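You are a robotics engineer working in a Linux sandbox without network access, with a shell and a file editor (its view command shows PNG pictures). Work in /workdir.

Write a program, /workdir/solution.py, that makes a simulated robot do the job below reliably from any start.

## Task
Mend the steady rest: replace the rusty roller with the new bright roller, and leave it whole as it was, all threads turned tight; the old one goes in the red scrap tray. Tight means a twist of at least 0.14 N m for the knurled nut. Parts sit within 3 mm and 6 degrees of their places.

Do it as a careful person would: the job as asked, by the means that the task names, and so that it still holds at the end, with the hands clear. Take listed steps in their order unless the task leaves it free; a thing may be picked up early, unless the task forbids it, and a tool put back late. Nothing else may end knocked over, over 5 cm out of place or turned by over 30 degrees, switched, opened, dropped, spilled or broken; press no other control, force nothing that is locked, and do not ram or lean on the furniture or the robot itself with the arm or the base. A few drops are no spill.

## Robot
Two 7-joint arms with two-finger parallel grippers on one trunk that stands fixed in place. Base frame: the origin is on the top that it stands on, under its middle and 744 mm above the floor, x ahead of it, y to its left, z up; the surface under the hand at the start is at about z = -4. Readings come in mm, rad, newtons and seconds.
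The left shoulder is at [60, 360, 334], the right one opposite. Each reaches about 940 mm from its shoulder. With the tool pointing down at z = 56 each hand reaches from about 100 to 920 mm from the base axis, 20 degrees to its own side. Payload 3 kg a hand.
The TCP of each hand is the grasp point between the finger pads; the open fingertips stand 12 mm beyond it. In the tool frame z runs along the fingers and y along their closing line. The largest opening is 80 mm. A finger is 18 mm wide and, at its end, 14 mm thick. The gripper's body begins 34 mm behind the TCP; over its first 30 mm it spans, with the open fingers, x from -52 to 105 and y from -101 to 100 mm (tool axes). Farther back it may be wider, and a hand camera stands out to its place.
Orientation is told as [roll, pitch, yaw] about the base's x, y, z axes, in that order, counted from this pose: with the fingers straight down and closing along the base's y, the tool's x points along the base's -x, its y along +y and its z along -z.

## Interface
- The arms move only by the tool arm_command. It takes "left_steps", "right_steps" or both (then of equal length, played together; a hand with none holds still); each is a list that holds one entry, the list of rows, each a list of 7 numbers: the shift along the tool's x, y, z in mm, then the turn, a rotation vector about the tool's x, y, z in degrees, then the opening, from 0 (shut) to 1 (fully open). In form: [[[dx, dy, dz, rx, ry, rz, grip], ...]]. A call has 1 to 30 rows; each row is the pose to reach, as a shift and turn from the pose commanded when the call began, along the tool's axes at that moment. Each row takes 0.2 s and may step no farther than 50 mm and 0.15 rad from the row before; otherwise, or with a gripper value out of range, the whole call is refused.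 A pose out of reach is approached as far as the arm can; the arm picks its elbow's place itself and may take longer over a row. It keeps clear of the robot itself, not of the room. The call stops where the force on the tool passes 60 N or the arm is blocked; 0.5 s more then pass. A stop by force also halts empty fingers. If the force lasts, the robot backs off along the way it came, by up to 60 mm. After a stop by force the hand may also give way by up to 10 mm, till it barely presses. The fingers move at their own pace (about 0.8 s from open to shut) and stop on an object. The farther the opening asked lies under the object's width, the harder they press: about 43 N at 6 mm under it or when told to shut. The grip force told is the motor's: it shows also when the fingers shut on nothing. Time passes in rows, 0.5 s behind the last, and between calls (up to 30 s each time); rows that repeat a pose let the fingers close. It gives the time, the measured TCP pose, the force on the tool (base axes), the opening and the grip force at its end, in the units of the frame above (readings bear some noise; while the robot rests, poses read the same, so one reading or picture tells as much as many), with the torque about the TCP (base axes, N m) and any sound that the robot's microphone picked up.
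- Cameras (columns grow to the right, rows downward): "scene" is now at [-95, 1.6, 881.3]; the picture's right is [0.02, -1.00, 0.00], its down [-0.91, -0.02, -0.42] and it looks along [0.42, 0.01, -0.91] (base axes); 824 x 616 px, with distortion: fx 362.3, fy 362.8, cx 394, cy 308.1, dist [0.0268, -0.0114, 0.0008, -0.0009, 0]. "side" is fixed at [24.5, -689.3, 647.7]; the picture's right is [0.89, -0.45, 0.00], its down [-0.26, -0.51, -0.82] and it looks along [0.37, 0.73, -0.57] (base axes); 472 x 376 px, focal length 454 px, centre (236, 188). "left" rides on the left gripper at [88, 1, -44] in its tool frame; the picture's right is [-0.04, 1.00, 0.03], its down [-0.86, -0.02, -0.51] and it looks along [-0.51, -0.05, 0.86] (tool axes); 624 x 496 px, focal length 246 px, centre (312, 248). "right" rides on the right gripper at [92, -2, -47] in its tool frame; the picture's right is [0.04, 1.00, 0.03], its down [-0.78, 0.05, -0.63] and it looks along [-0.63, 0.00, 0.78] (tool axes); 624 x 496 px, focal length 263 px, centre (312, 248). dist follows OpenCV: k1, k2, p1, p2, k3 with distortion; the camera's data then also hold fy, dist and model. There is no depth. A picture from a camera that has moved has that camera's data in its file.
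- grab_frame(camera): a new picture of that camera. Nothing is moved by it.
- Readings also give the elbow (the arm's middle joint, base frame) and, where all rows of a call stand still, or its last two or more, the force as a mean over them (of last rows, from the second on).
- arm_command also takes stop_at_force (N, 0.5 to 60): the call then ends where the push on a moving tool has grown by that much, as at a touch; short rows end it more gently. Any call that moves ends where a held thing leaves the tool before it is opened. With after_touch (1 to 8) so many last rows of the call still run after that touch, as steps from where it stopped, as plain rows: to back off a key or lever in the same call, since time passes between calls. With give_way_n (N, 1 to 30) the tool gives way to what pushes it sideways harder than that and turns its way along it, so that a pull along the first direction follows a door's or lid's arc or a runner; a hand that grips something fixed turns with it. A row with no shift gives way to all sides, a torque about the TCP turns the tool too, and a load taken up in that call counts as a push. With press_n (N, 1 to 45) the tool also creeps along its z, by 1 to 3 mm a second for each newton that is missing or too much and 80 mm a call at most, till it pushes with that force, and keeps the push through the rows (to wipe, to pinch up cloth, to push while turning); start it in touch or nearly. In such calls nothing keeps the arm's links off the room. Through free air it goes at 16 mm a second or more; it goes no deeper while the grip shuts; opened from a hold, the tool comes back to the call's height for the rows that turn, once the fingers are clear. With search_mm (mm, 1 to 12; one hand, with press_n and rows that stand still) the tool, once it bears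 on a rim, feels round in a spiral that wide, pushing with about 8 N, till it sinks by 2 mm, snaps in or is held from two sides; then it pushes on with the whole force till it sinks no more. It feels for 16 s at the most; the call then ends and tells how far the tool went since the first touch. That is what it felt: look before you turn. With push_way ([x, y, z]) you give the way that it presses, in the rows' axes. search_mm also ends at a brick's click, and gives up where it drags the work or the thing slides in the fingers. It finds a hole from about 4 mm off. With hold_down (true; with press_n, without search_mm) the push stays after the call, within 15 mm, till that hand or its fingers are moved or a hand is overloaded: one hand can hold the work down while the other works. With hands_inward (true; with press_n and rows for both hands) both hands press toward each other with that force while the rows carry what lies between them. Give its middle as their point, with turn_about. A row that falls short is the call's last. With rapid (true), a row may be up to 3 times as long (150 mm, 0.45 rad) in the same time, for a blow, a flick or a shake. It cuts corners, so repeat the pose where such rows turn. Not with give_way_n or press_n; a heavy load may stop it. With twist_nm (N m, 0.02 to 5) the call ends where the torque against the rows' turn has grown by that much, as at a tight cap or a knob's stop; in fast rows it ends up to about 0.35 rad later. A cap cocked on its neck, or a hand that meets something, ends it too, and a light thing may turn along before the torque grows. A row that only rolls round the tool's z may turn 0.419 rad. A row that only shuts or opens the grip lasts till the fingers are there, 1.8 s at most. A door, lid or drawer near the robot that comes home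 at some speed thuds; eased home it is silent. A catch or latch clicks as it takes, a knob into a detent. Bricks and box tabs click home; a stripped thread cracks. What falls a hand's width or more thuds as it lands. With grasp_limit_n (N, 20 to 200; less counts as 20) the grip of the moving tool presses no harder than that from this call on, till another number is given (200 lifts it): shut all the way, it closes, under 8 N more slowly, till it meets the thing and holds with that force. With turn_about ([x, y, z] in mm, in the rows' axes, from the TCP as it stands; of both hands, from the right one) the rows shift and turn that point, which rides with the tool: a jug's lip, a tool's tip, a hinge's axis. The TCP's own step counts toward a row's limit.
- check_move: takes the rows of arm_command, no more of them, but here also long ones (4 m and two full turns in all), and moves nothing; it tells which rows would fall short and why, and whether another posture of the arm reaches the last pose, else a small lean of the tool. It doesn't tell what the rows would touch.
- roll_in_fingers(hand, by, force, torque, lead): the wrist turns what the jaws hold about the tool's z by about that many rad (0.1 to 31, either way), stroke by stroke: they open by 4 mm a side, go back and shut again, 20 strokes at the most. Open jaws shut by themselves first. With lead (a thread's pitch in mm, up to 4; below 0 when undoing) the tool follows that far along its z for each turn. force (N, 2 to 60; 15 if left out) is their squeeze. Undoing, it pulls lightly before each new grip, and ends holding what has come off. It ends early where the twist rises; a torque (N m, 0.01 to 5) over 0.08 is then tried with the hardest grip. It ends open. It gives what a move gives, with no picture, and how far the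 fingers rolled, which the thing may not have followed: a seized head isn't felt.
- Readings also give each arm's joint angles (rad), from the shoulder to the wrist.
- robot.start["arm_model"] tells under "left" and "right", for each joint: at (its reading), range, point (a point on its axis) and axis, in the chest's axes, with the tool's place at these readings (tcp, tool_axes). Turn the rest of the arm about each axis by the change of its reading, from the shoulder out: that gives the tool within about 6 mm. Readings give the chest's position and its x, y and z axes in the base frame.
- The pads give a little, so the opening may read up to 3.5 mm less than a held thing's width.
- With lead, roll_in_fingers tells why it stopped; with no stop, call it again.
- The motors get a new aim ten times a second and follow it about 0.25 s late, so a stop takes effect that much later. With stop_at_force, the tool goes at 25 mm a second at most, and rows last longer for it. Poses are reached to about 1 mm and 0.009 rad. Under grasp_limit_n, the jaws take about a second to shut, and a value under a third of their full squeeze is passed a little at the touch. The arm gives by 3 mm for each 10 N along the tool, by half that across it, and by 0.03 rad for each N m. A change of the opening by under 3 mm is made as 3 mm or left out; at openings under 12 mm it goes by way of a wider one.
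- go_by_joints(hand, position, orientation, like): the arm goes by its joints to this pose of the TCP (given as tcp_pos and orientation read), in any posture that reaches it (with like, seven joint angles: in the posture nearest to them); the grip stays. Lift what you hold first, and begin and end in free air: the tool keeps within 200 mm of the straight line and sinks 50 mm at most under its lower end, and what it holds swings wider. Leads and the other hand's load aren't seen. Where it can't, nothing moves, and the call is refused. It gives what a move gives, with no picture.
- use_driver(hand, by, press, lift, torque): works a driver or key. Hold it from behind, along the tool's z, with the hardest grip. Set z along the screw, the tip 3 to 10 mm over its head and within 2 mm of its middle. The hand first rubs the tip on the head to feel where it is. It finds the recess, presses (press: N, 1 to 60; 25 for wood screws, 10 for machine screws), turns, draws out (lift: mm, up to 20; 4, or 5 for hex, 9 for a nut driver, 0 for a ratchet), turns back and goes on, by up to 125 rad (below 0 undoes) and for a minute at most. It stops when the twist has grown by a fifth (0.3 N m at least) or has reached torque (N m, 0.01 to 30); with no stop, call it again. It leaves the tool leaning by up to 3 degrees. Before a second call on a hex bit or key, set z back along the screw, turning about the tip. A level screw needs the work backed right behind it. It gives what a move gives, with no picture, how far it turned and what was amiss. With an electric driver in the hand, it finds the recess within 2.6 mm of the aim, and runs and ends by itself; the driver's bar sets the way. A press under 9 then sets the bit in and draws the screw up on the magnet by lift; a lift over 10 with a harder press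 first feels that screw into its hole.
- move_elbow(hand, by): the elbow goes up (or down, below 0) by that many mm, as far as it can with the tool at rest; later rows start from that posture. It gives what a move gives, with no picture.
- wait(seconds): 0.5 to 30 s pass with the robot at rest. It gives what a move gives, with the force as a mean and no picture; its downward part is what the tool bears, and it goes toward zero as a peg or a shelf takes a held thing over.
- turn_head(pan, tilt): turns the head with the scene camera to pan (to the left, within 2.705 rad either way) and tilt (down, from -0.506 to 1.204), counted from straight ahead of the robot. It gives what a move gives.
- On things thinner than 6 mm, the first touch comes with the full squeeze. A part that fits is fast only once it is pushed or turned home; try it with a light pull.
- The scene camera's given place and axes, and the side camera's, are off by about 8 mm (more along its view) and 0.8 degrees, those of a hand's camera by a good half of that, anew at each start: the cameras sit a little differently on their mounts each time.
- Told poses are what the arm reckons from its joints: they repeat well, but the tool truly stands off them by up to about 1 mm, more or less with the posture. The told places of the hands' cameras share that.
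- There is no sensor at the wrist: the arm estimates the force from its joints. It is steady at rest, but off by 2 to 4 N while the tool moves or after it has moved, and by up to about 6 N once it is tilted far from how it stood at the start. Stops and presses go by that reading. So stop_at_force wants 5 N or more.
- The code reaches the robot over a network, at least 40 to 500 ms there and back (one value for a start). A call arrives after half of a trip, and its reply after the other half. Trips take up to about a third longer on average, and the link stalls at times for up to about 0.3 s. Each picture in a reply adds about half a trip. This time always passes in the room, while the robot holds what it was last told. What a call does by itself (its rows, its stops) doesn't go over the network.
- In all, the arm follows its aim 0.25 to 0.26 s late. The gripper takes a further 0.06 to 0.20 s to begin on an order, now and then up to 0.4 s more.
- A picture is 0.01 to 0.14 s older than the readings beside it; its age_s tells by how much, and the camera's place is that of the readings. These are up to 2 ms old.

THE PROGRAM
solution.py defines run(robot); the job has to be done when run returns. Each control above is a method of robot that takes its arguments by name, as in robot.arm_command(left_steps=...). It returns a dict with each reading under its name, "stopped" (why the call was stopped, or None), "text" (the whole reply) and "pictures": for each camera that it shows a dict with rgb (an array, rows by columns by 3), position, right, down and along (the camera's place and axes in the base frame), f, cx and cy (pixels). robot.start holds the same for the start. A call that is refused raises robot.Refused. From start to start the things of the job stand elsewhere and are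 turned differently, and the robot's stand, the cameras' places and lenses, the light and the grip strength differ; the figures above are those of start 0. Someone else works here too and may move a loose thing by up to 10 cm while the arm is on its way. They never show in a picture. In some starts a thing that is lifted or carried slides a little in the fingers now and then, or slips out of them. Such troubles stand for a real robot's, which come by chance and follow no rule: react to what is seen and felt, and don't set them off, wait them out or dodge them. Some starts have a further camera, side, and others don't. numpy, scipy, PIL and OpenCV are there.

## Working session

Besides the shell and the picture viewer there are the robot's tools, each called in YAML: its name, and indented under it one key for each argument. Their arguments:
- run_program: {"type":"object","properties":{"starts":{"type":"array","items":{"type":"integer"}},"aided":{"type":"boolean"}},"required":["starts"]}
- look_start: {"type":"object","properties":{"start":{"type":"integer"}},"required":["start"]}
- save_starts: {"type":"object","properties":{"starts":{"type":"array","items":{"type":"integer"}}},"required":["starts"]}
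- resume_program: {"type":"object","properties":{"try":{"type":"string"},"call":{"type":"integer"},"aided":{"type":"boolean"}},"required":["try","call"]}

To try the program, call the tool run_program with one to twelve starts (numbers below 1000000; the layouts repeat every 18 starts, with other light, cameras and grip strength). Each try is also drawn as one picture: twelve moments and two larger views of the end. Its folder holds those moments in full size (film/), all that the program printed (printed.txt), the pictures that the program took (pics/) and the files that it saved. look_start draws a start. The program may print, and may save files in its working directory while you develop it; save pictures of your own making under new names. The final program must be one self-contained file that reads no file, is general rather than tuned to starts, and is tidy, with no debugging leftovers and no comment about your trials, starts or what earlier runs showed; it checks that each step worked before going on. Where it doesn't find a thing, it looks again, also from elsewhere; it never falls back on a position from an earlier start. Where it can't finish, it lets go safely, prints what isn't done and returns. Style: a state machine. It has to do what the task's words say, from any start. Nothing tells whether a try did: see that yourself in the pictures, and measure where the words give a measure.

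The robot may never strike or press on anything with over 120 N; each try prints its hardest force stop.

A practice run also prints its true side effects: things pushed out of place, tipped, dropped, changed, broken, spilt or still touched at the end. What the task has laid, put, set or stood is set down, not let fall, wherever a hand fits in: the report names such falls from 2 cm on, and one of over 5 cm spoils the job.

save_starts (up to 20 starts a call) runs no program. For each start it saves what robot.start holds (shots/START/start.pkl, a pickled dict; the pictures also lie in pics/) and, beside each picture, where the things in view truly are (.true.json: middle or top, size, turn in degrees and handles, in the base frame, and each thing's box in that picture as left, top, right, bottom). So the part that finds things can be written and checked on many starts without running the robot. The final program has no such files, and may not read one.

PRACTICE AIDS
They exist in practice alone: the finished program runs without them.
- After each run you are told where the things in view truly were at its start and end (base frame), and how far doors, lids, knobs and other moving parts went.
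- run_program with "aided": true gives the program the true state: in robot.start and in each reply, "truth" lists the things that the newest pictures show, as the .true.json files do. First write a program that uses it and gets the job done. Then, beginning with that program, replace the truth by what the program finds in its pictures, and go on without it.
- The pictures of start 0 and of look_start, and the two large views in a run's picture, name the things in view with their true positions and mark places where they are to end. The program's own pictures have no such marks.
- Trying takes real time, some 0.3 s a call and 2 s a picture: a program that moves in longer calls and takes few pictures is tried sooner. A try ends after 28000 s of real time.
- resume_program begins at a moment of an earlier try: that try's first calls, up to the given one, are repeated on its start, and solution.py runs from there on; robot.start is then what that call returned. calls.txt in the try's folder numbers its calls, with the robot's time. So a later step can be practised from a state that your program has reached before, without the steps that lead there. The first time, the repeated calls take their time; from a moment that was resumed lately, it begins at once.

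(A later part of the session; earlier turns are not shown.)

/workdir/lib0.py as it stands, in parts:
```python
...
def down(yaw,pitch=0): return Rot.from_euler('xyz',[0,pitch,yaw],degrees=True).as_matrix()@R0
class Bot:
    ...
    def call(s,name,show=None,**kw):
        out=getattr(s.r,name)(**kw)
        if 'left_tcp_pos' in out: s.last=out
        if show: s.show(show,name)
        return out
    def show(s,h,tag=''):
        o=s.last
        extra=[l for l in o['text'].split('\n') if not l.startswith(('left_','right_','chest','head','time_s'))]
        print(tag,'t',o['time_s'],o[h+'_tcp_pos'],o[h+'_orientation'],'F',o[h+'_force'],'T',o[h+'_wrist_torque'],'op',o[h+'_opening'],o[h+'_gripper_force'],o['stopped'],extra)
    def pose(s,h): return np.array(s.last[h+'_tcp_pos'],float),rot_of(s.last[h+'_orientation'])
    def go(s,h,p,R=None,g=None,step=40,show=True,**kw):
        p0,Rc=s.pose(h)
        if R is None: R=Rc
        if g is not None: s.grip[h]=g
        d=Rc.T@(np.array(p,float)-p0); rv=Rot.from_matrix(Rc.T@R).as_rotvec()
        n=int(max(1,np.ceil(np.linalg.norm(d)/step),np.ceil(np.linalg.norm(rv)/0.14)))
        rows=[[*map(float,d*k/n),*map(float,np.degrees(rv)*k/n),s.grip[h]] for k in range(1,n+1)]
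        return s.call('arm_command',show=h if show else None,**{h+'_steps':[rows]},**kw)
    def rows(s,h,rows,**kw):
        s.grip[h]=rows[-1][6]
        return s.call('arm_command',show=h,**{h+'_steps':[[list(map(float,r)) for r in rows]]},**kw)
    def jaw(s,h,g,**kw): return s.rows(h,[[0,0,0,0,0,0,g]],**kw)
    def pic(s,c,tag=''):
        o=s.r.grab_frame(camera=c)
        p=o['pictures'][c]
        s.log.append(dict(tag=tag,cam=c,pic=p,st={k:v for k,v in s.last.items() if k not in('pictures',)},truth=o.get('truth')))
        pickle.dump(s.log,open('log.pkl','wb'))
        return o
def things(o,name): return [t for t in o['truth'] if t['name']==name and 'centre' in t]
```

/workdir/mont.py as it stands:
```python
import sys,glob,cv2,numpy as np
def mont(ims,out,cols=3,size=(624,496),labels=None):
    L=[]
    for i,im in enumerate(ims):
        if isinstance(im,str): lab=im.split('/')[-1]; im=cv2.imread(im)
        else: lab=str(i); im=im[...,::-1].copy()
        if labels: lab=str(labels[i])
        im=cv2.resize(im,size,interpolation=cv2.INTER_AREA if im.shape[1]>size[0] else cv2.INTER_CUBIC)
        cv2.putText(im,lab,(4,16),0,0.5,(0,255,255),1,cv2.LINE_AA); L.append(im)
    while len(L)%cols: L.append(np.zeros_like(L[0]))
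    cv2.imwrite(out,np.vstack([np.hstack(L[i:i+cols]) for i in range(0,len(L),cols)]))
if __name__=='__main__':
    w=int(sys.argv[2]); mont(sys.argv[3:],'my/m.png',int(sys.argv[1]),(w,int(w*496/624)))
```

View /workdir/my/m.png

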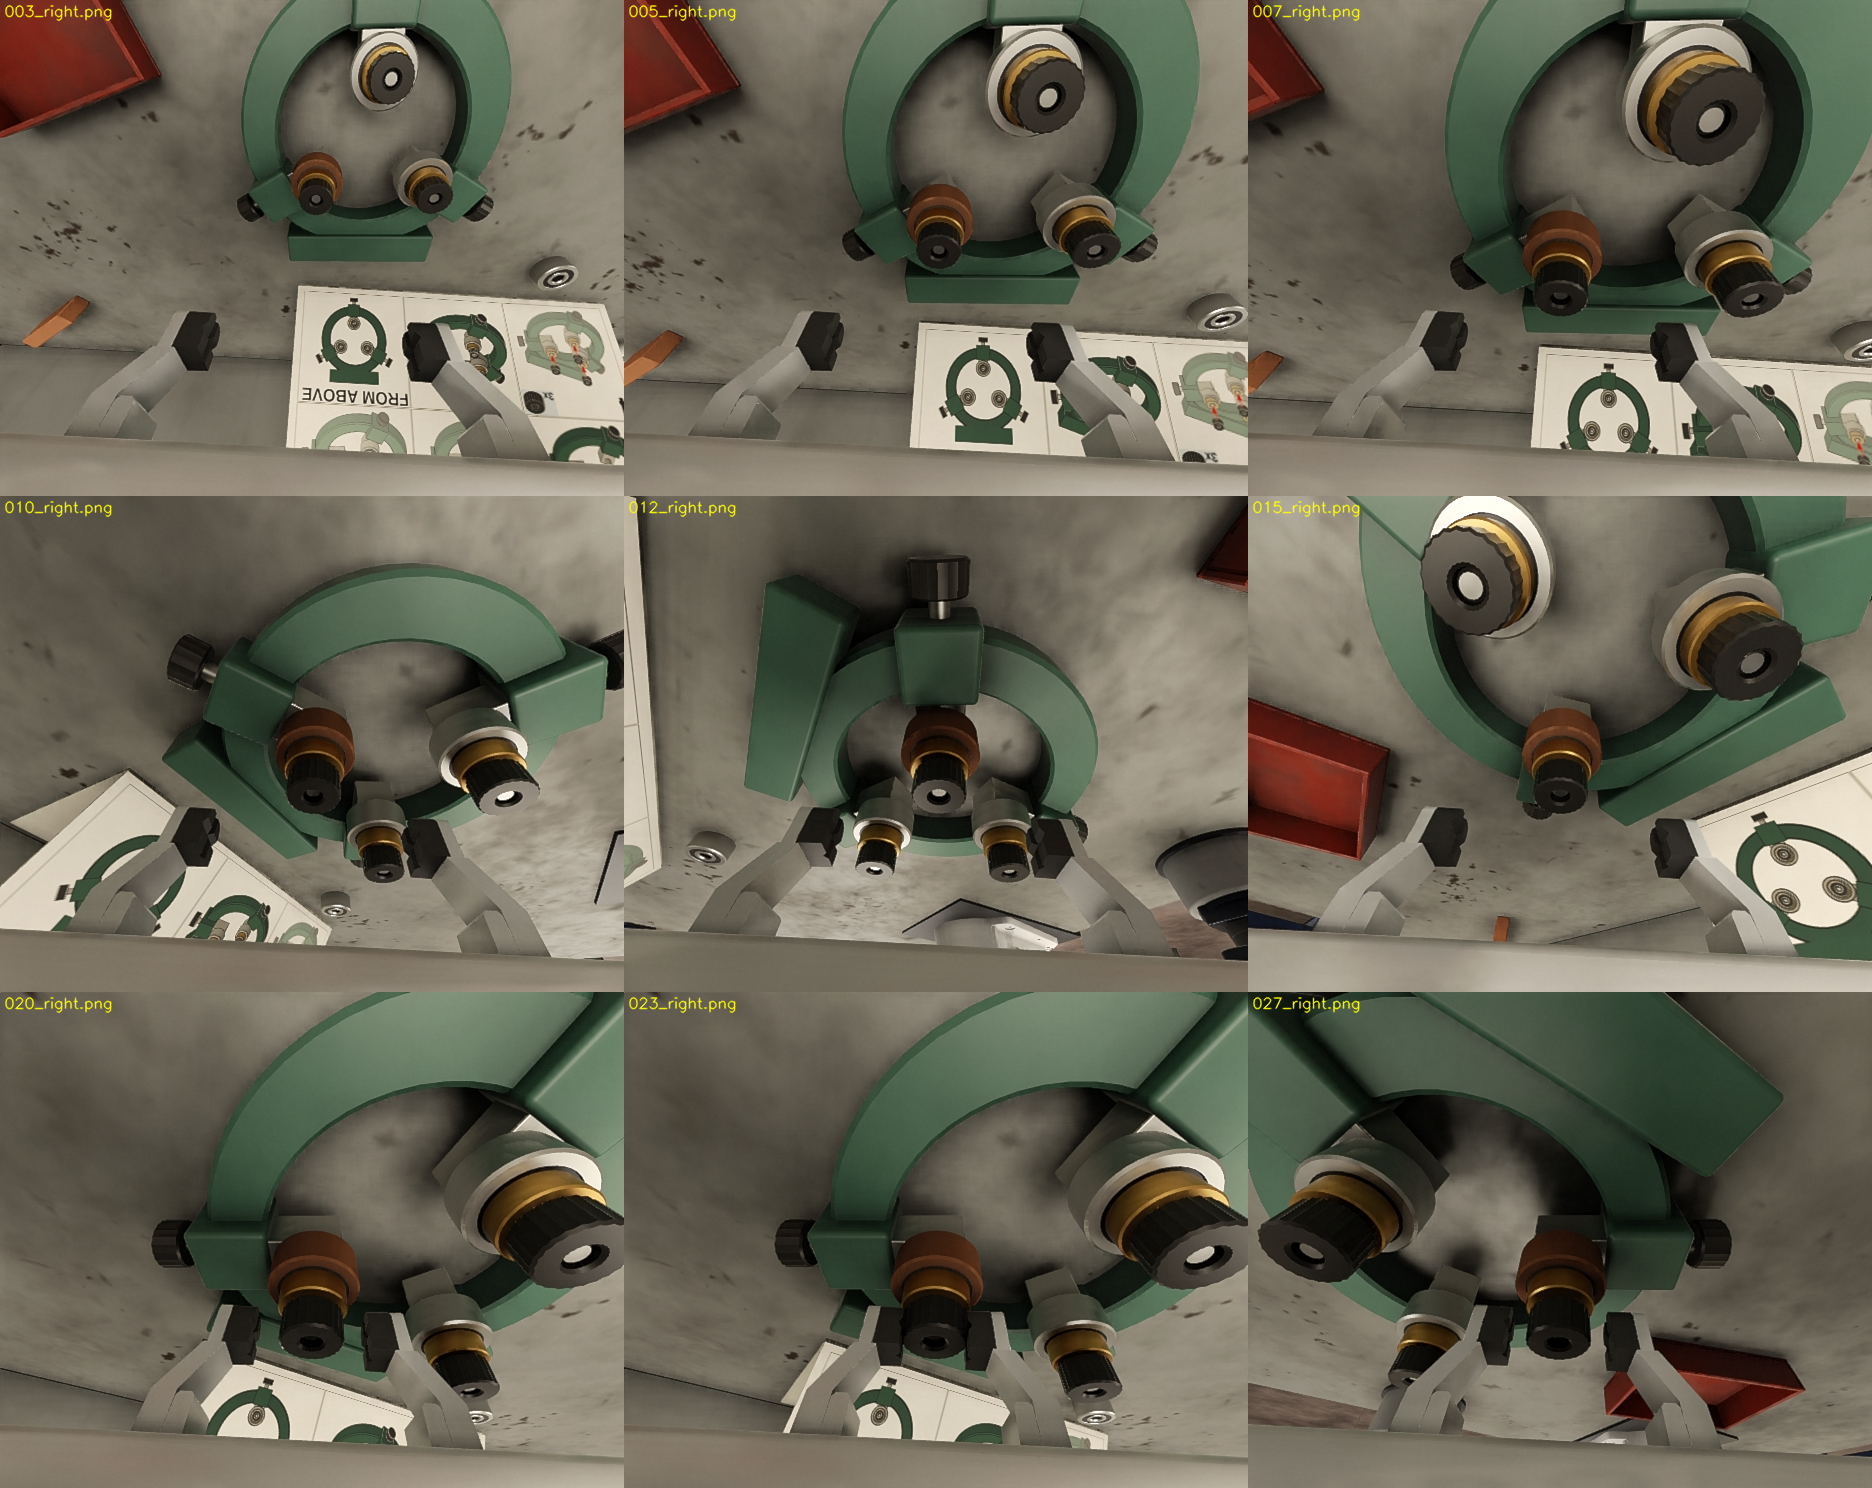

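```bash
cd /workdir && sed -i "s/if not l.startswith(('left_','right_','chest','head','time_s'))/if not l.startswith(('left','right','chest','head','time_s'))/" lib0.py && cat > e2.py <<'E'
def run(robot):
    b=Bot(robot); h='right'; c=np.array([356.,1]); 
    def tr(n): 
        o=b.pic(h); print('   ',[(t['centre'],t['yaw'],t['tilt']) for t in things(o,n) if np.hypot(t['centre'][0]-277,t['centre'][1]-40)>5 and np.hypot(t['centre'][0]-351,t['centre'][1]-88)>5])
    b.call('roll_in_fingers',show=h,hand=h,by=-31,force=30,lead=-1.5)
    tr('knurled nut')
    b.grip[h]=0
    p,R=b.pose(h)
    b.go(h,p+[0,0,25],step=5,stop_at_force=10)
    tr('knurled nut')
    b.go(h,[356,1,120],down(120))
    b.go(h,[420,-150,120],down(30))
    b.go(h,[420,-150,25])
    b.go(h,[420,-150,5],step=2,stop_at_force=6)
    b.jaw(h,0.55); tr('knurled nut')
    b.go(h,[420,-150,45]);tr('knurled nut')
    b.go(h,[420,-150,120])
    b.go(h,[356,1,110],down(30),g=0.6); tr('thrust collar')
    b.go(h,[356,1,66],step=8,stop_at_force=8)
    b.jaw(h,0,grasp_limit_n=40); tr('thrust collar')
    b.go(h,[356,1,70],step=1,stop_at_force=30)
    b.go(h,[356,1,80],step=2,stop_at_force=30)
    b.go(h,[356,1,110],step=5,stop_at_force=30); tr('thrust collar')
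    b.go(h,[420,-230,110]); b.go(h,[420,-230,25])
    b.go(h,[420,-230,5],step=2,stop_at_force=6)
    b.jaw(h,0.6); tr('thrust collar')
    b.go(h,[420,-230,45]);tr('thrust collar')
    b.go(h,[420,-230,120])
    b.go(h,[356,1,110],down(120),g=0.8); tr('rusty roller')
    b.go(h,[356,1,52],step=8,stop_at_force=8)
    b.jaw(h,0,grasp_limit_n=200); tr('rusty roller'); b.pic('side')
    b.go(h,[356,1,56],step=1,stop_at_force=45)
    b.go(h,[356,1,66],step=2,stop_at_force=45)
    b.go(h,[356,1,120],step=5,stop_at_force=45); tr('rusty roller')
    b.go(h,[257,-222,120],down(20)); b.pic(h); b.go(h,[257,-222,35])
    b.go(h,[257,-222,10],step=2,stop_at_force=6)
    b.jaw(h,0.7); tr('rusty roller')
    b.go(h,[257,-222,120])
    b.go(h,[356,1,110],down(30)); b.pic(h)
    b.go(h,[356,1,85],down(30),g=1); b.pic(h)
    b.go(h,[400,25,100],down(30),g=1); b.pic(h)
    b.go(h,[400,-300,250])
E
cat lib0.py e2.py > solution.py
```

```text
(no output)
```

resume_program:
  try: "004_start0"
  call: 22
  aided: true

```text
start 0: the program ran to its end; ended at 192 s after 54 calls; force stops 0; side effects: sr frame was pushed out of place; sr nut1 was turned back after it was tightened; picture: runs/005_start0/film.png
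truly, at the start (base frame, mm): bright roller middle [277.0, 40.0, 43.0], turned -87.0 degrees; thrust collar middle [277.0, 40.0, 58.0], turned -87.0 degrees; bright roller middle [481.0, 302.0, 6.0], turned -124.0 degrees; thrust collar middle [356.0, 1.0, 58.0], turned -87.0 degrees; bright roller middle [351.0, 88.0, 43.0], turned -87.0 degrees; thrust collar middle [351.0, 88.0, 58.0], turned -87.0 degrees; knurled nut middle [277.0, 40.0, 70.0], turned -87.0 degrees; knurled nut middle [356.0, 1.0, 71.0], turned -140.0 degrees; knurled nut middle [351.0, 88.0, 70.0], turned -87.0 degrees; rusty roller middle [356.0, 1.0, 43.0], turned -87.0 degrees; red scrap tray top [257.0, -222.0, 0.0], turned -71.0 degrees; leaflet middle [632.0, 194.0, 131.0], turned -91.0 degrees; oilstone middle [624.0, -400.0, 17.0], turned -53.0 degrees; red scrap tray middle [257.0, -222.0, 11.0], turned -71.0 degrees; steady rest middle [325.0, 43.0, 36.0], turned -87.0 degrees
truly, at the end (base frame, mm): bright roller middle [257.0, -20.0, 43.0], turned -107.0 degrees; thrust collar middle [257.0, -20.0, 58.0], turned -107.0 degrees; bright roller middle [481.0, 302.0, 6.0], turned -124.0 degrees; thrust collar middle [317.0, -84.0, 58.0], turned -99.0 degrees; bright roller middle [342.0, 0.0, 43.0], turned -106.0 degrees; thrust collar middle [342.0, 0.0, 58.0], turned -106.0 degrees; knurled nut middle [257.0, -20.0, 70.0], turned -107.0 degrees; knurled nut middle [317.0, -84.0, 76.0], turned 69.0 degrees; knurled nut middle [342.0, 0.0, 70.0], turned -106.0 degrees; rusty roller middle [317.0, -84.0, 43.0], turned -102.0 degrees; red scrap tray top [253.0, -230.0, 0.0], turned -72.0 degrees; red scrap tray middle [253.0, -230.0, 11.0], turned -72.0 degrees; leaflet middle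 [632.0, 194.0, 131.0], turned -91.0 degrees; oilstone middle [624.0, -400.0, 17.0], turned -53.0 degrees; steady rest middle [302.0, -34.0, 36.0], turned -107.0 degrees
0.15] op 64.4 0.0 None []
arm_command t 168.0 [353.7, 0.1, 50.1] [0.007, 0.004, 2.096] F [-3.4, -3.7, 0.9] T [0.05, 0.03, 0.21] op 42.8 42.7 None []
    [([354.0, -1.0, 43.0], -88.0, 0)]
arm_command t 170.3 [355.0, 0.5, 54.6] [0.009, 0.004, 2.098] F [-8.9, -6.0, -3.1] T [0.1, -0.24, 0.18] op 42.8 43.4 None []
arm_command t 172.1 [355.2, 0.3, 56.3] [0.009, 0.002, 2.098] F [-3.5, 2.5, -30.4] T [0.14, -0.54, 0.04] op 42.8 43.5 None []
arm_command t 173.7 [356.9, 1.2, 85.9] [0.003, 0.0, 2.098] F [-2.7, -2.4, -0.4] T [-0.1, -0.18, 0.02] op 24.8 43.2 stopped in row 5 (right hand): the held thing left the tool; the commanded pose is now the measured one ['stopped in row 5 (right hand): the held thing left the tool; the commanded pose is now the measured one']
    [([358.0, 0.0, 43.0], -82.0, 0)]
arm_command t 175.9 [304.6, -117.5, 103.8] [-0.005, -0.002, 1.159] F [-1.0, 1.5, -2.5] T [-0.24, -0.38, -0.1] op 0.0 32.0 stopped in row 8 (right hand): the held thing left the tool; the commanded pose is now the measured one ['stopped in row 8 (right hand): the held thing left the tool; the commanded pose is now the measured one']
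arm_command t 179.2 [257.2, -222.5, 35.4] [-0.007, -0.004, 1.161] F [-0.3, 2.1, -0.7] T [-0.29, -0.03, 0.32] op 0.0 32.4 None []
arm_command t 182.4 [256.9, -221.8, 12.5] [-0.005, 0.0, 1.159] F [-1.8, -0.1, 2.8] T [-0.04, -0.27, 0.19] op 0.0 32.1 stopped in row 13 (right hand): the force on the tool changed by as much as was asked; the commanded pose now lies on the row's line, as far along as the tool got ["stopped in row 13 (right hand): the force on the tool changed by as much as was asked; the commanded pose now lies on the row's line, as far along as the tool got"]
arm_command t 183.8 [257.0, -221.9, 12.7] [-0.005, 0.0, 1.159] F [-0.5, -1.1, 2.3] T [-0.08, -0.14, 0.18] op 56.2 0.0 None []
    [([317.0, -84.0, 43.0], -102.0, 0)]
arm_command t 185.2 [256.5, -221.8, 63.1] [-0.005, 0.0, 1.159] F [0.7, 1.4, 1.1] T [-0.17, -0.14, 0.15] op 56.2 0.0 None []
arm_command t 187.2 [356.7, 1.2, 110.4] [-0.002, 0.002, 0.518] F [-0.9, -0.8, 1.4] T [-0.12, -0.52, 0.02] op 56.2 0.1 None []
arm_command t 188.1 [355.7, 1.3, 84.9] [0.002, -0.002, 0.53] F [-2.1, -0.6, 0.8] T [-0.05, -0.37, 0.26] op 79.9 0.1 None []
arm_command t 189.2 [400.0, 24.8, 100.5] [0.0, 0.001, 0.522] F [-0.6, -0.8, -0.2] T [0.0, -0.39, 0.1] op 79.9 0.0 None []
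arm_command t 191.8 [399.2, -300.4, 248.8] [0.005, -0.003, 0.525] F [0.3, 0.1, 1.4] T [-0.12, -0.17, 0.04] op 79.9 0.1 None []
```

```bash
cd /workdir && head -14 runs/005_start0/printed.txt | cut -c1-330; ls runs/005_start0/pics | grep png | tr '\n' ' '
```

```text
roll_in_fingers t 122.5 [355.5, 1.2, 83.3] [0.0, 0.009, -1.387] F [0.8, -0.2, 0.1] T [0.0, -0.09, 0.0] op 38.9 0.2 None ['fingers rolled: -16.93', 'strokes: 6']
    [([355.0, 1.0, 76.0], 112.0, 0)]
arm_command t 124.3 [355.4, 1.1, 107.9] [0.002, 0.01, -1.387] F [-2.0, -1.0, -0.1] T [0.05, -0.23, 0.02] op 11.2 0.1 None []
    [([355.0, 1.0, 76.0], 112.0, 0)]
arm_command t 129.2 [356.0, 1.0, 120.5] [-0.002, -0.001, 2.089] F [-0.4, 0.6, 0.1] T [-0.17, -0.25, -0.18] op 0.0 8.4 None []
arm_command t 132.2 [420.4, -149.9, 120.3] [-0.004, 0.005, 0.527] F [1.3, -1.1, -0.4] T [0.03, 0.01, 0.12] op 0.0 8.7 None []
arm_command t 133.5 [420.1, -149.9, 24.4] [-0.003, 0.005, 0.531] F [1.0, 0.9, -0.6] T [-0.21, -0.02, 0.2] op 0.0 8.7 None []
arm_command t 136.2 [420.4, -149.6, 8.5] [-0.003, 0.005, 0.531] F [-0.9, 0.1, 1.6] T [-0.19, -0.22, 0.32] op 0.0 8.4 stopped in row 10 (right hand): the force on the tool changed by as much as was asked; the commanded pose now lies on the row's line, as far along as the tool got ["stopped in row 10 (right hand): the force on the
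arm_command t 137.4 [420.5, -149.8, 8.6] [-0.003, 0.005, 0.531] F [-0.3, -0.1, 1.4] T [-0.17, -0.25, 0.29] op 43.9 0.1 None []
    [([355.0, 1.0, 76.0], 112.0, 0)]
arm_command t 138.3 [419.6, -149.5, 45.2] [-0.003, 0.005, 0.531] F [0.5, -0.9, -0.3] T [-0.1, -0.17, 0.15] op 43.9 0.0 None []
    [([355.0, 1.0, 76.0], 112.0, 0)]
arm_command t 139.5 [420.1, -151.2, 119.2] [-0.003, 0.005, 0.531] F [0.5, -1.0, 0.2] T [0.16, -0.19, -0.05] op 43.9 0.1 None []
arm_command t 141.1 [356.5, 1.9, 110.9] [-0.002, 0.002, 0.525] F [1.8, -2.5, -1.2] T [0.17, -0.06, 0.1] op 47.9 0.0 None []
030_right.png 032_right.png 040_right.png 042_right.png 045_right.png 049_right.png 053_right.png 059_right.png 061_right.png 065_right.png 068_right.png 069_side.png 074_right.png 076_right.png 081_right.png 084_right.png 086_right.png 088_right.png 
```

```bash
cd /workdir && cat > e2a.py <<'E'
def run(robot):
    b=Bot(robot); h='right'
    def tr(n): 
        o=b.pic(h); print('   ',[(t['centre'],t['yaw'],t['tilt']) for t in things(o,n) if np.hypot(t['centre'][0]-277,t['centre'][1]-40)>5 and np.hypot(t['centre'][0]-351,t['centre'][1]-88)>5])
    for k in range(6):
        o=b.call('roll_in_fingers',show=h,hand=h,by=-31,force=30,lead=-1.25)
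        print([k for k in o if not k.startswith(('left','right'))])
        tr('knurled nut')
        if o[h+'_opening']<30 or o['stopped']: break
E
cat lib0.py e2a.py > solution.py
```

```text
(no output)
```

resume_program:
  try: "004_start0"
  call: 22
  aided: true

```text
start 0: the program ran to its end; ended at 195 s after 4 calls; force stops 0; side effects: sr nut1 is still touched; picture: runs/006_start0/film.png
truly, at the start (base frame, mm): bright roller middle [277.0, 40.0, 43.0], turned -87.0 degrees; thrust collar middle [277.0, 40.0, 58.0], turned -87.0 degrees; bright roller middle [481.0, 302.0, 6.0], turned -124.0 degrees; thrust collar middle [356.0, 1.0, 58.0], turned -87.0 degrees; bright roller middle [351.0, 88.0, 43.0], turned -87.0 degrees; thrust collar middle [351.0, 88.0, 58.0], turned -87.0 degrees; knurled nut middle [277.0, 40.0, 70.0], turned -87.0 degrees; knurled nut middle [356.0, 1.0, 71.0], turned -140.0 degrees; knurled nut middle [351.0, 88.0, 70.0], turned -87.0 degrees; rusty roller middle [356.0, 1.0, 43.0], turned -87.0 degrees; red scrap tray top [257.0, -222.0, 0.0], turned -71.0 degrees; leaflet middle [632.0, 194.0, 131.0], turned -91.0 degrees; oilstone middle [624.0, -400.0, 17.0], turned -53.0 degrees; red scrap tray middle [257.0, -222.0, 11.0], turned -71.0 degrees; steady rest middle [325.0, 43.0, 36.0], turned -87.0 degrees
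truly, at the end (base frame, mm): bright roller middle [277.0, 40.0, 43.0], turned -87.0 degrees; thrust collar middle [277.0, 40.0, 58.0], turned -87.0 degrees; bright roller middle [481.0, 302.0, 6.0], turned -124.0 degrees; thrust collar middle [355.0, 1.0, 58.0], turned -87.0 degrees; bright roller middle [350.0, 88.0, 43.0], turned -87.0 degrees; thrust collar middle [350.0, 88.0, 58.0], turned -87.0 degrees; knurled nut middle [277.0, 40.0, 70.0], turned -87.0 degrees; knurled nut middle [355.0, 1.0, 84.0], turned -67.0 degrees; knurled nut middle [350.0, 88.0, 70.0], turned -87.0 degrees; rusty roller middle [355.0, 1.0, 43.0], turned -87.0 degrees; red scrap tray top [257.0, -222.0, 0.0], turned -71.0 degrees; steady rest middle [324.0, 43.0, 36.0], turned -87.0 degrees; red scrap tray middle [257.0, -222.0, 11.0], turned -71.0 degrees; leaflet middle [632.0, 194.0, 131.0], turned -91.0 degrees
roll_in_fingers t 122.5 [355.5, 1.2, 83.3] [0.0, 0.009, -1.387] F [0.8, -0.2, 0.1] T [0.0, -0.09, 0.0] op 38.9 0.2 None ['fingers rolled: -16.93', 'strokes: 6']
['stopped', 'text', 'time_s', 'chest position', 'chest axes', 'head pan, tilt', 'fingers rolled', 'strokes', 'truth', 'pictures']
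    [([355.0, 1.0, 76.0], 112.0, 0)]
roll_in_fingers t 194.9 [355.4, 0.9, 91.9] [-0.014, 0.005, -1.384] F [-2.8, -0.2, 0.8] T [-0.13, -0.53, 0.08] op 24.8 27.2 it has come off its thread and is still held ['fingers rolled: -15.708', 'strokes: 6', 'stopped: it has come off its thread and is still held']
['stopped', 'text', 'time_s', 'chest position', 'chest axes', 'head pan, tilt', 'fingers rolled', 'strokes', 'truth', 'pictures']
    [([355.0, 1.0, 84.0], -67.0, 1)]
```

```bash
cd /workdir && tail -5 runs/006_start0/calls.txt && python3 - <<'E'
s=open('e2.py').read()
s=s.replace("""    b.call('roll_in_fingers',show=h,hand=h,by=-31,force=30,lead=-1.5)
    tr('knurled nut')
""","")
s=s.replace("    b.go(h,[356,1,120],down(120))\n","    b.go(h,[356,1,120],down(30)); b.pic(h)\n")
open('e2.py','w').write(s)
E
cat lib0.py e2.py > solution.py
```

```text
22 47.1 s roll_in_fingers
23 122.5 s roll_in_fingers
24 122.6 s grab_frame
25 194.9 s roll_in_fingers
26 195.0 s grab_frame
```

resume_program:
  try: "006_start0"
  call: 25
  aided: true

```text
start 0: the program crashed; ended at 201 s after 7 calls; force stops 0; side effects: sr nut1 is still touched; picture: runs/007_start0/film.png
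truly, at the start (base frame, mm): bright roller middle [277.0, 40.0, 43.0], turned -87.0 degrees; thrust collar middle [277.0, 40.0, 58.0], turned -87.0 degrees; bright roller middle [481.0, 302.0, 6.0], turned -124.0 degrees; thrust collar middle [356.0, 1.0, 58.0], turned -87.0 degrees; bright roller middle [351.0, 88.0, 43.0], turned -87.0 degrees; thrust collar middle [351.0, 88.0, 58.0], turned -87.0 degrees; knurled nut middle [277.0, 40.0, 70.0], turned -87.0 degrees; knurled nut middle [356.0, 1.0, 71.0], turned -140.0 degrees; knurled nut middle [351.0, 88.0, 70.0], turned -87.0 degrees; rusty roller middle [356.0, 1.0, 43.0], turned -87.0 degrees; red scrap tray top [257.0, -222.0, 0.0], turned -71.0 degrees; leaflet middle [632.0, 194.0, 131.0], turned -91.0 degrees; oilstone middle [624.0, -400.0, 17.0], turned -53.0 degrees; red scrap tray middle [257.0, -222.0, 11.0], turned -71.0 degrees; steady rest middle [325.0, 43.0, 36.0], turned -87.0 degrees
truly, at the end (base frame, mm): bright roller middle [277.0, 40.0, 43.0], turned -87.0 degrees; thrust collar middle [277.0, 40.0, 58.0], turned -87.0 degrees; bright roller middle [481.0, 302.0, 6.0], turned -124.0 degrees; thrust collar middle [355.0, 1.0, 58.0], turned -87.0 degrees; bright roller middle [350.0, 88.0, 43.0], turned -87.0 degrees; thrust collar middle [350.0, 88.0, 58.0], turned -87.0 degrees; knurled nut middle [277.0, 40.0, 70.0], turned -87.0 degrees; knurled nut middle [361.0, -8.0, 106.0], turned -40.0 degrees; knurled nut middle [350.0, 88.0, 70.0], turned -87.0 degrees; rusty roller middle [355.0, 1.0, 43.0], turned -87.0 degrees; red scrap tray top [257.0, -222.0, 0.0], turned -71.0 degrees; steady rest middle [324.0, 43.0, 36.0], turned -87.0 degrees; red scrap tray middle [257.0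, -222.0, 11.0], turned -71.0 degrees; leaflet middle [632.0, 194.0, 131.0], turned -91.0 degrees
arm_command t 196.7 [355.5, 0.5, 116.9] [-0.014, 0.005, -1.384] F [-0.1, -1.0, -0.9] T [-0.06, -0.1, 0.11] op 24.8 22.4 None []
    [([355.0, 0.0, 110.0], -67.0, 1)]
arm_command t 198.4 [356.3, 0.6, 118.6] [-0.009, 0.005, -0.893] F [-2.5, 0.5, -0.1] T [-0.36, -0.48, 0.1] op 24.8 22.1 None []
arm_command t 199.4 [356.4, -0.1, 118.2] [-0.011, 0.005, -0.885] F [-1.5, 1.3, 0.2] T [-0.24, -0.23, 0.09] op 24.8 21.9 None []
arm_command t 200.4 [360.2, -7.7, 113.6] [-0.004, 0.0, -0.902] F [-1.1, -1.9, 0.0] T [0.04, -0.35, 0.14] op 24.8 21.7 None []
Traceback (most recent call last):
  File "solution.py", line 49, in run
    b.go(h,[420,-150,5],step=2,stop_at_force=6)
    ~~~~^^^^^^^^^^^^^^^^^^^^^^^^^^^^^^^^^^^^^^^
  File "solution.py", line 26, in go
    return s.call('arm_command',show=h if show else None,**{h+'_steps':[rows]},**kw)
           ~~~~~~^^^^^^^^^^^^^^^^^^^^^^^^^^^^^^^^^^^^^^^^^^^^^^^^^^^^^^^^^^^^^^^^^^^
  File "solution.py", line 10, in call
    out=getattr(s.r,name)(**kw)
Refused: the rows must be a list of 1 to 30 entries
```

```bash
cd /workdir && python3 - <<'E'
s=open('lib0.py').read()
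s=s.replace("""        n=int(max(1,""","""        a=np.linalg.norm(rv)
        if a>0.3:
            q=s.last[h+'_joint angles'][6]; sg=1 if h=='right' else -1
            alt=rv*(1-2*np.pi/a)
            if abs(q+sg*alt[2]+.785)<abs(q+sg*rv[2]+.785): rv=alt
            if np.linalg.norm(rv)>3:
                s.go(h,p0,Rc@Rot.from_rotvec(rv*0.4).as_matrix(),show=False); return s.go(h,p,R,g,step,show,**kw)
        n=int(max(1,""")
open('lib0.py','w').write(s)
E
cat lib0.py e2.py > solution.py
```

```text
(no output)
```

resume_program:
  try: "006_start0"
  call: 25
  aided: true

```text
start 0: the program ran to its end; ended at 265 s after 54 calls; force stops 0; side effects: none; picture: runs/008_start0/film.png
truly, at the start (base frame, mm): bright roller middle [277.0, 40.0, 43.0], turned -87.0 degrees; thrust collar middle [277.0, 40.0, 58.0], turned -87.0 degrees; bright roller middle [481.0, 302.0, 6.0], turned -124.0 degrees; thrust collar middle [356.0, 1.0, 58.0], turned -87.0 degrees; bright roller middle [351.0, 88.0, 43.0], turned -87.0 degrees; thrust collar middle [351.0, 88.0, 58.0], turned -87.0 degrees; knurled nut middle [277.0, 40.0, 70.0], turned -87.0 degrees; knurled nut middle [356.0, 1.0, 71.0], turned -140.0 degrees; knurled nut middle [351.0, 88.0, 70.0], turned -87.0 degrees; rusty roller middle [356.0, 1.0, 43.0], turned -87.0 degrees; red scrap tray top [257.0, -222.0, 0.0], turned -71.0 degrees; leaflet middle [632.0, 194.0, 131.0], turned -91.0 degrees; oilstone middle [624.0, -400.0, 17.0], turned -53.0 degrees; red scrap tray middle [257.0, -222.0, 11.0], turned -71.0 degrees; steady rest middle [325.0, 43.0, 36.0], turned -87.0 degrees
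truly, at the end (base frame, mm): bright roller middle [277.0, 40.0, 43.0], turned -87.0 degrees; thrust collar middle [277.0, 40.0, 58.0], turned -87.0 degrees; bright roller middle [481.0, 302.0, 6.0], turned -124.0 degrees; thrust collar middle [420.0, -230.0, 2.0], turned -87.0 degrees; bright roller middle [351.0, 88.0, 43.0], turned -87.0 degrees; thrust collar middle [351.0, 88.0, 58.0], turned -87.0 degrees; knurled nut middle [277.0, 40.0, 70.0], turned -87.0 degrees; knurled nut middle [421.0, -149.0, 3.0], turned 42.0 degrees; knurled nut middle [351.0, 88.0, 70.0], turned -87.0 degrees; rusty roller middle [258.0, -221.0, 10.0], turned -177.0 degrees; red scrap tray top [257.0, -222.0, 0.0], turned -71.0 degrees; red scrap tray middle [257.0, -222.0, 11.0], turned -71.0 degrees; leaflet middle [632.0, 194.0, 131.0], turned -91.0 degrees; oilstone middle [624.0, -400.0, 17.0], turned -53.0 degrees; steady rest middle [325.0, 43.0, 36.0], turned -87.0 degrees
, 2.0], -87.0, 0)]
arm_command t 232.8 [419.8, -229.4, 120.0] [-0.004, -0.002, 0.52] F [-0.8, -0.2, 0.5] T [0.0, -0.27, 0.11] op 48.2 0.1 None []
arm_command t 235.8 [356.1, 0.2, 110.0] [0.004, 0.004, 2.098] F [0.5, -0.9, 1.6] T [0.1, -0.19, 0.16] op 64.1 0.0 None []
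    [([355.0, 1.0, 43.0], -87.0, 0)]
arm_command t 238.9 [356.2, 0.6, 52.0] [0.002, 0.002, 2.095] F [-0.7, -0.5, 0.4] T [-0.06, -0.33, 0.25] op 64.1 0.1 None []
arm_command t 240.6 [355.8, 0.4, 51.9] [0.004, 0.002, 2.093] F [-1.2, -3.4, 2.7] T [-0.07, -0.29, 0.14] op 42.5 42.9 None []
    [([356.0, 1.0, 43.0], -87.0, 0)]
arm_command t 242.5 [355.6, 0.6, 54.9] [0.005, 0.001, 2.092] F [-1.7, -4.3, -1.5] T [0.03, -0.35, 0.02] op 42.5 42.9 None []
arm_command t 244.3 [355.9, 0.4, 65.4] [0.009, 0.003, 2.093] F [-2.4, -4.3, -3.1] T [-0.1, -0.24, -0.07] op 42.5 42.9 None []
arm_command t 247.1 [357.3, 2.1, 121.6] [0.004, 0.002, 2.094] F [-0.3, -2.8, -0.1] T [0.09, -0.13, -0.15] op 42.5 42.4 None []
    [([356.0, 3.0, 112.0], -87.0, 0)]
arm_command t 250.4 [267.2, -200.9, 119.2] [0.003, 0.002, 0.518] F [0.1, -0.1, -2.4] T [-0.04, -0.08, 0.07] op 42.5 43.3 None []
arm_command t 251.8 [256.3, -221.4, 35.5] [0.004, 0.002, 0.52] F [-1.9, 1.2, 0.6] T [-0.32, -0.46, 0.07] op 42.5 42.3 None []
arm_command t 254.6 [257.0, -221.8, 19.5] [0.004, 0.002, 0.52] F [0.5, 0.1, -1.1] T [-0.08, -0.18, 0.2] op 42.5 43.2 stopped in row 11 (right hand): the force on the tool changed by as much as was asked; the commanded pose now lies on the row's line, as far along as the tool got ["stopped in row 11 (right hand): the force on the tool changed by as much as was asked; the commanded pose now lies on the row's line, as far along as the tool got"]
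arm_command t 255.6 [257.1, -221.8, 19.5] [0.004, 0.002, 0.52] F [0.4, 0.1, 0.8] T [-0.02, -0.2, 0.16] op 55.4 0.0 None []
    [([258.0, -221.0, 10.0], -177.0, 0)]
arm_command t 257.2 [257.6, -221.7, 64.5] [0.004, 0.002, 0.522] F [-1.9, 0.6, 0.8] T [-0.34, -0.26, 0.16] op 55.4 0.1 None []
arm_command t 259.4 [356.7, 1.1, 110.8] [0.0, 0.005, 0.52] F [-1.3, -0.3, 0.2] T [-0.04, -0.55, 0.07] op 55.4 0.1 None []
arm_command t 260.9 [355.8, 1.1, 84.4] [-0.002, -0.005, 0.52] F [-0.6, -1.5, 0.6] T [0.0, -0.24, 0.14] op 79.6 0.2 None []
arm_command t 262.0 [400.4, 24.8, 100.4] [-0.004, -0.002, 0.529] F [-1.8, 0.9, 1.3] T [-0.34, -0.54, 0.16] op 79.6 0.0 None []
arm_command t 264.5 [399.7, -300.2, 248.5] [0.005, -0.002, 0.531] F [-2.5, -0.4, -0.4] T [0.07, -0.35, 0.01] op 79.6 0.0 None []
```

```bash
cd /workdir && head -24 runs/008_start0/printed.txt | cut -c1-150; python3 - <<'E'
import pickle
from mont import mont
L=[l for l in pickle.load(open('runs/008_start0/log.pkl','rb')) if l['cam']=='right']
print(len(L))
mont([l['pic']['rgb'][190:400,207:417] for l in L[:-1]]+[L[-1]['pic']['rgb'][100:310,207:417]],'my/m.png',6,(315,315))
E
```

```text
arm_command t 196.7 [355.5, 0.5, 116.9] [-0.014, 0.005, -1.384] F [-0.1, -1.0, -0.9] T [-0.06, -0.1, 0.11] op 24.8 22.4 None []
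    [([355.0, 0.0, 110.0], -67.0, 1)]
arm_command t 204.7 [356.5, 1.1, 120.3] [0.002, 0.007, 0.524] F [-1.2, -0.2, 0.4] T [-0.12, -0.28, 0.18] op 24.8 21.8 None []
arm_command t 206.4 [419.5, -150.1, 120.7] [0.0, -0.004, 0.52] F [-2.5, -0.6, 0.0] T [-0.02, -0.42, 0.06] op 24.8 21.5 None []
arm_command t 207.6 [419.3, -150.4, 24.7] [0.0, -0.004, 0.522] F [-1.0, -0.4, -0.1] T [-0.09, -0.33, 0.18] op 24.8 21.4 None []
arm_command t 210.0 [420.0, -149.4, 10.9] [0.0, -0.002, 0.52] F [-0.5, -0.6, 1.5] T [-0.02, -0.2, 0.19] op 25.2 22.0 stopped in row 9 (right hand): th
arm_command t 211.0 [420.0, -149.4, 10.8] [0.0, -0.002, 0.52] F [-0.4, -0.7, 1.3] T [-0.04, -0.21, 0.17] op 44.3 0.0 None []
    [([421.0, -149.0, 3.0], 42.0, 0)]
arm_command t 211.9 [419.9, -150.9, 45.2] [0.0, -0.004, 0.52] F [-0.6, -0.5, 1.5] T [0.02, -0.24, -0.03] op 44.3 0.1 None []
    [([421.0, -149.0, 3.0], 42.0, 0)]
arm_command t 213.1 [420.3, -149.6, 119.6] [0.002, -0.004, 0.52] F [0.8, -0.1, 1.3] T [-0.11, -0.13, 0.07] op 44.3 0.0 None []
arm_command t 214.7 [355.5, 1.1, 109.5] [-0.005, 0.0, 0.52] F [-2.2, 1.3, -0.1] T [-0.13, -0.42, 0.18] op 48.2 0.1 None []
    [([355.0, 1.0, 58.0], -87.0, 0)]
arm_command t 217.2 [356.3, 1.0, 66.1] [-0.005, 0.0, 0.518] F [1.1, -0.6, 0.0] T [-0.12, -0.12, 0.27] op 48.2 0.1 None []
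arm_command t 218.3 [356.4, 1.0, 66.0] [-0.005, 0.0, 0.518] F [0.6, 0.1, 0.3] T [-0.19, -0.17, 0.2] op 29.2 43.4 None []
    [([356.0, 1.0, 58.0], -87.0, 0)]
arm_command t 220.1 [356.0, 1.1, 70.2] [-0.003, 0.0, 0.52] F [-0.8, -1.5, -2.1] T [0.05, -0.29, -0.11] op 29.2 42.8 None []
arm_command t 221.8 [356.2, 0.8, 80.6] [-0.004, 0.0, 0.518] F [-1.0, -0.4, -2.3] T [0.01, -0.21, 0.04] op 29.2 43.1 None []
arm_command t 223.6 [355.4, 0.6, 110.0] [-0.003, 0.0, 0.52] F [-0.7, -0.2, -0.1] T [-0.07, -0.27, -0.04] op 29.2 43.3 None []
    [([355.0, 0.0, 101.0], -87.0, 0)]
arm_command t 225.7 [420.3, -229.7, 110.0] [-0.005, 0.0, 0.518] F [0.2, -1.4, -0.7] T [-0.02, -0.09, 0.0] op 29.2 42.9 None []
arm_command t 226.9 [420.5, -229.2, 24.6] [-0.005, -0.002, 0.52] F [-1.5, 0.7, -1.0] T [-0.14, -0.45, 0.07] op 29.2 43.2 None []
arm_command t 229.5 [420.6, -230.0, 10.1] [-0.004, 0.0, 0.52] F [-2.1, 0.2, 0.9] T [-0.12, -0.5, 0.25] op 29.2 43.0 stopped in row 10 (right hand): th
arm_command t 230.7 [420.6, -230.0, 10.1] [-0.004, 0.0, 0.52] F [-2.1, 0.0, 0.8] T [-0.12, -0.48, 0.25] op 48.2 0.0 None []
17
```

View /workdir/my/m.png

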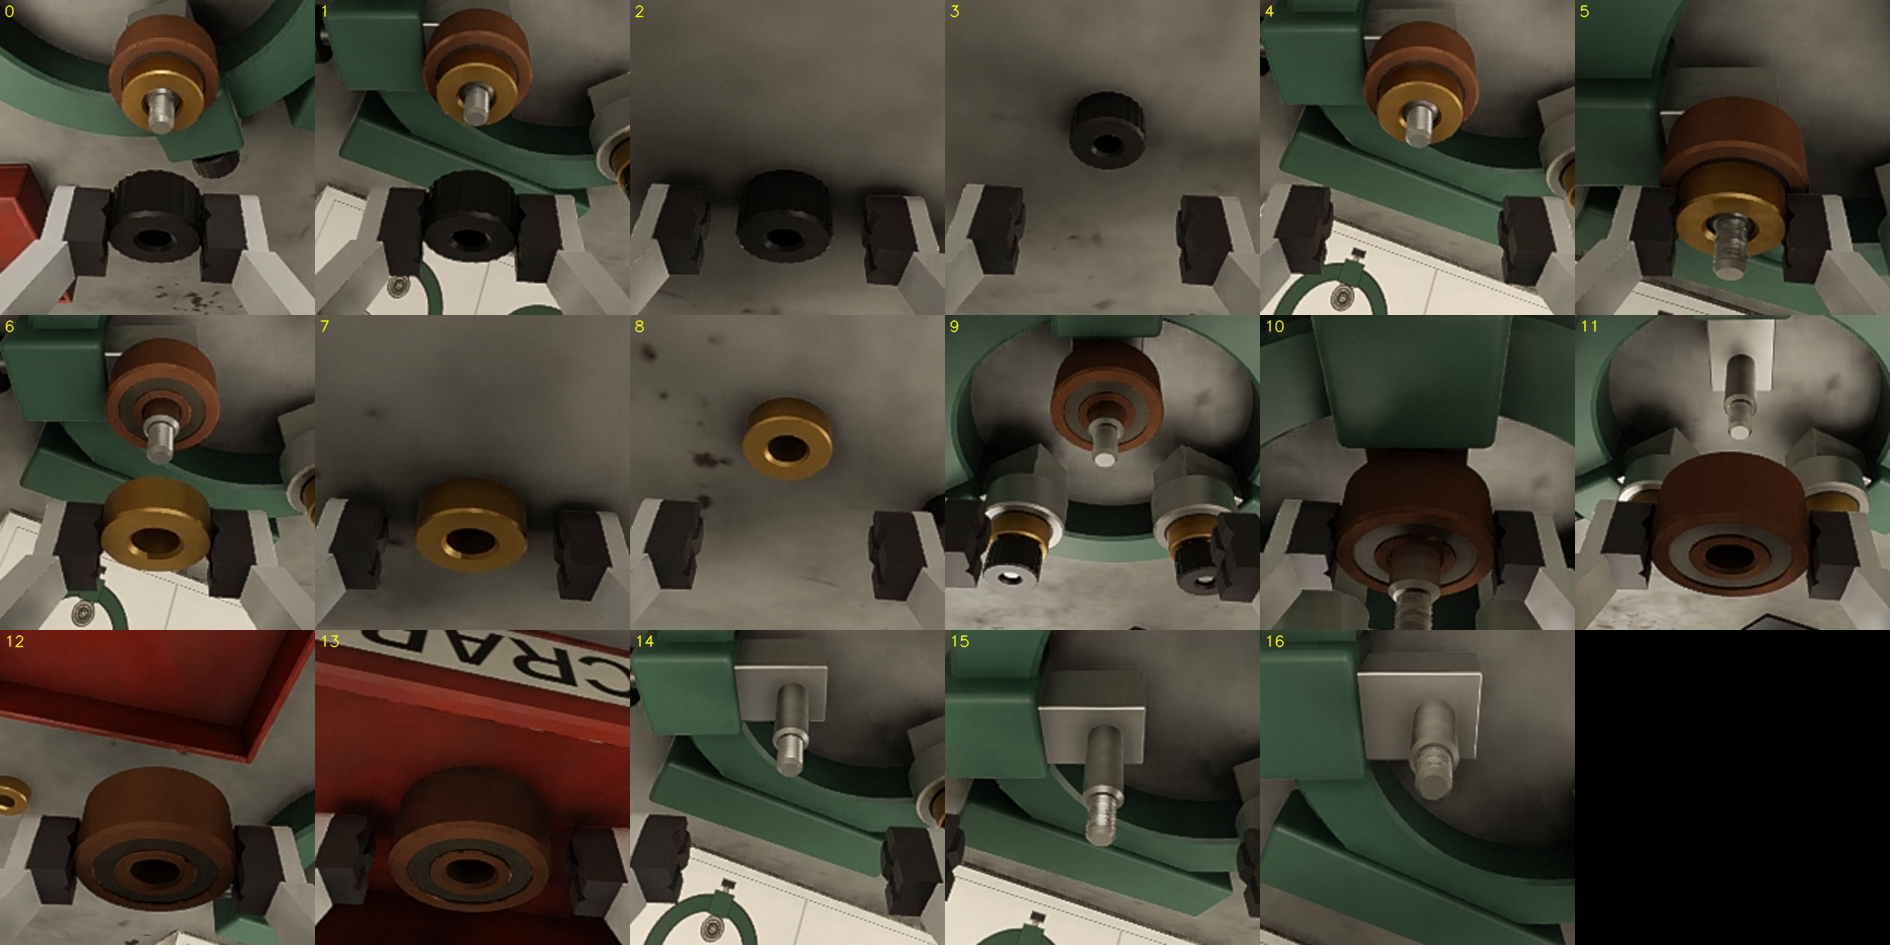

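```bash
cd /workdir && tail -1 runs/008_start0/calls.txt && sed -i "s/o\['stopped'\],extra)/[e[:170] for e in extra])/" lib0.py && cat > e3.py <<'E'
def run(robot):
    b=Bot(robot); h='left'
    def tr(n): 
        o=b.pic(h); print('   ',[(t['centre'],t['yaw'],t['tilt']) for t in things(o,n) if np.hypot(t['centre'][0]-277,t['centre'][1]-40)>5 and np.hypot(t['centre'][0]-351,t['centre'][1]-88)>5])
    b.go(h,[440,302,200],down(0),g=0.8); tr('bright roller')
    b.go(h,[481,302,60]); tr('bright roller')
    b.go(h,[481,302,14],step=8,stop_at_force=8)
    b.jaw(h,0,grasp_limit_n=200); tr('bright roller')
    b.go(h,[481,302,110]); 
    b.go(h,[356.5,2,105],down(-60)); tr('bright roller')
    b.go(h,[356.5,2,50],step=3,stop_at_force=8); tr('bright roller')
    if b.pose(h)[0][2]>54:
        b.rows(h,[[0,0,0,0,0,0,0]]*15,press_n=12,search_mm=3); tr('bright roller')
        b.rows(h,[[0,0,0,0,0,0,0]]*10,press_n=12); tr('bright roller')
    b.jaw(h,0.7); tr('bright roller')
    b.go(h,[356.5,2,120]); b.go(h,[356.5,350,220],down(0))
    h='right'
    b.go(h,[420,-230,60],down(30),g=0.6)
    b.go(h,[423,-230,10.5],step=8,stop_at_force=8)
    b.jaw(h,0); tr('thrust collar')
    b.go(h,[423,-230,110]); tr('thrust collar')
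    b.go(h,[358,1,100]); tr('thrust collar')
    b.go(h,[358,1,60],step=3,stop_at_force=8); tr('thrust collar')
    if b.pose(h)[0][2]>68:
        b.rows(h,[[0,0,0,0,0,0,0]]*15,press_n=12,search_mm=3); tr('thrust collar')
    b.jaw(h,0.6); tr('thrust collar')
    b.go(h,[358,1,110]);b.go(h,[421,-149,110]); b.go(h,[421,-149,40])
    b.go(h,[421,-149,10.5],step=8,stop_at_force=8)
    b.jaw(h,0); tr('knurled nut')
    b.go(h,[421,-149,110]); b.go(h,[355.5,1,100]); tr('knurled nut')
    b.go(h,[355.5,1,80],step=2,stop_at_force=6); tr('knurled nut')
    b.rows(h,[[0,0,0,0,0,0,0]]*8,press_n=6); tr('knurled nut')
    for k in range(5):
        o=b.call('roll_in_fingers',show=h,hand=h,by=31,force=30,lead=1.25,torque=0.25)
        tr('knurled nut')
        if o['stopped']: break
    b.grip[h]=0.6
    b.go(h,b.pose(h)[0]+[0,0,40])
E
cat lib0.py e3.py > solution.py
```

```text
79 264.5 s arm_command
```

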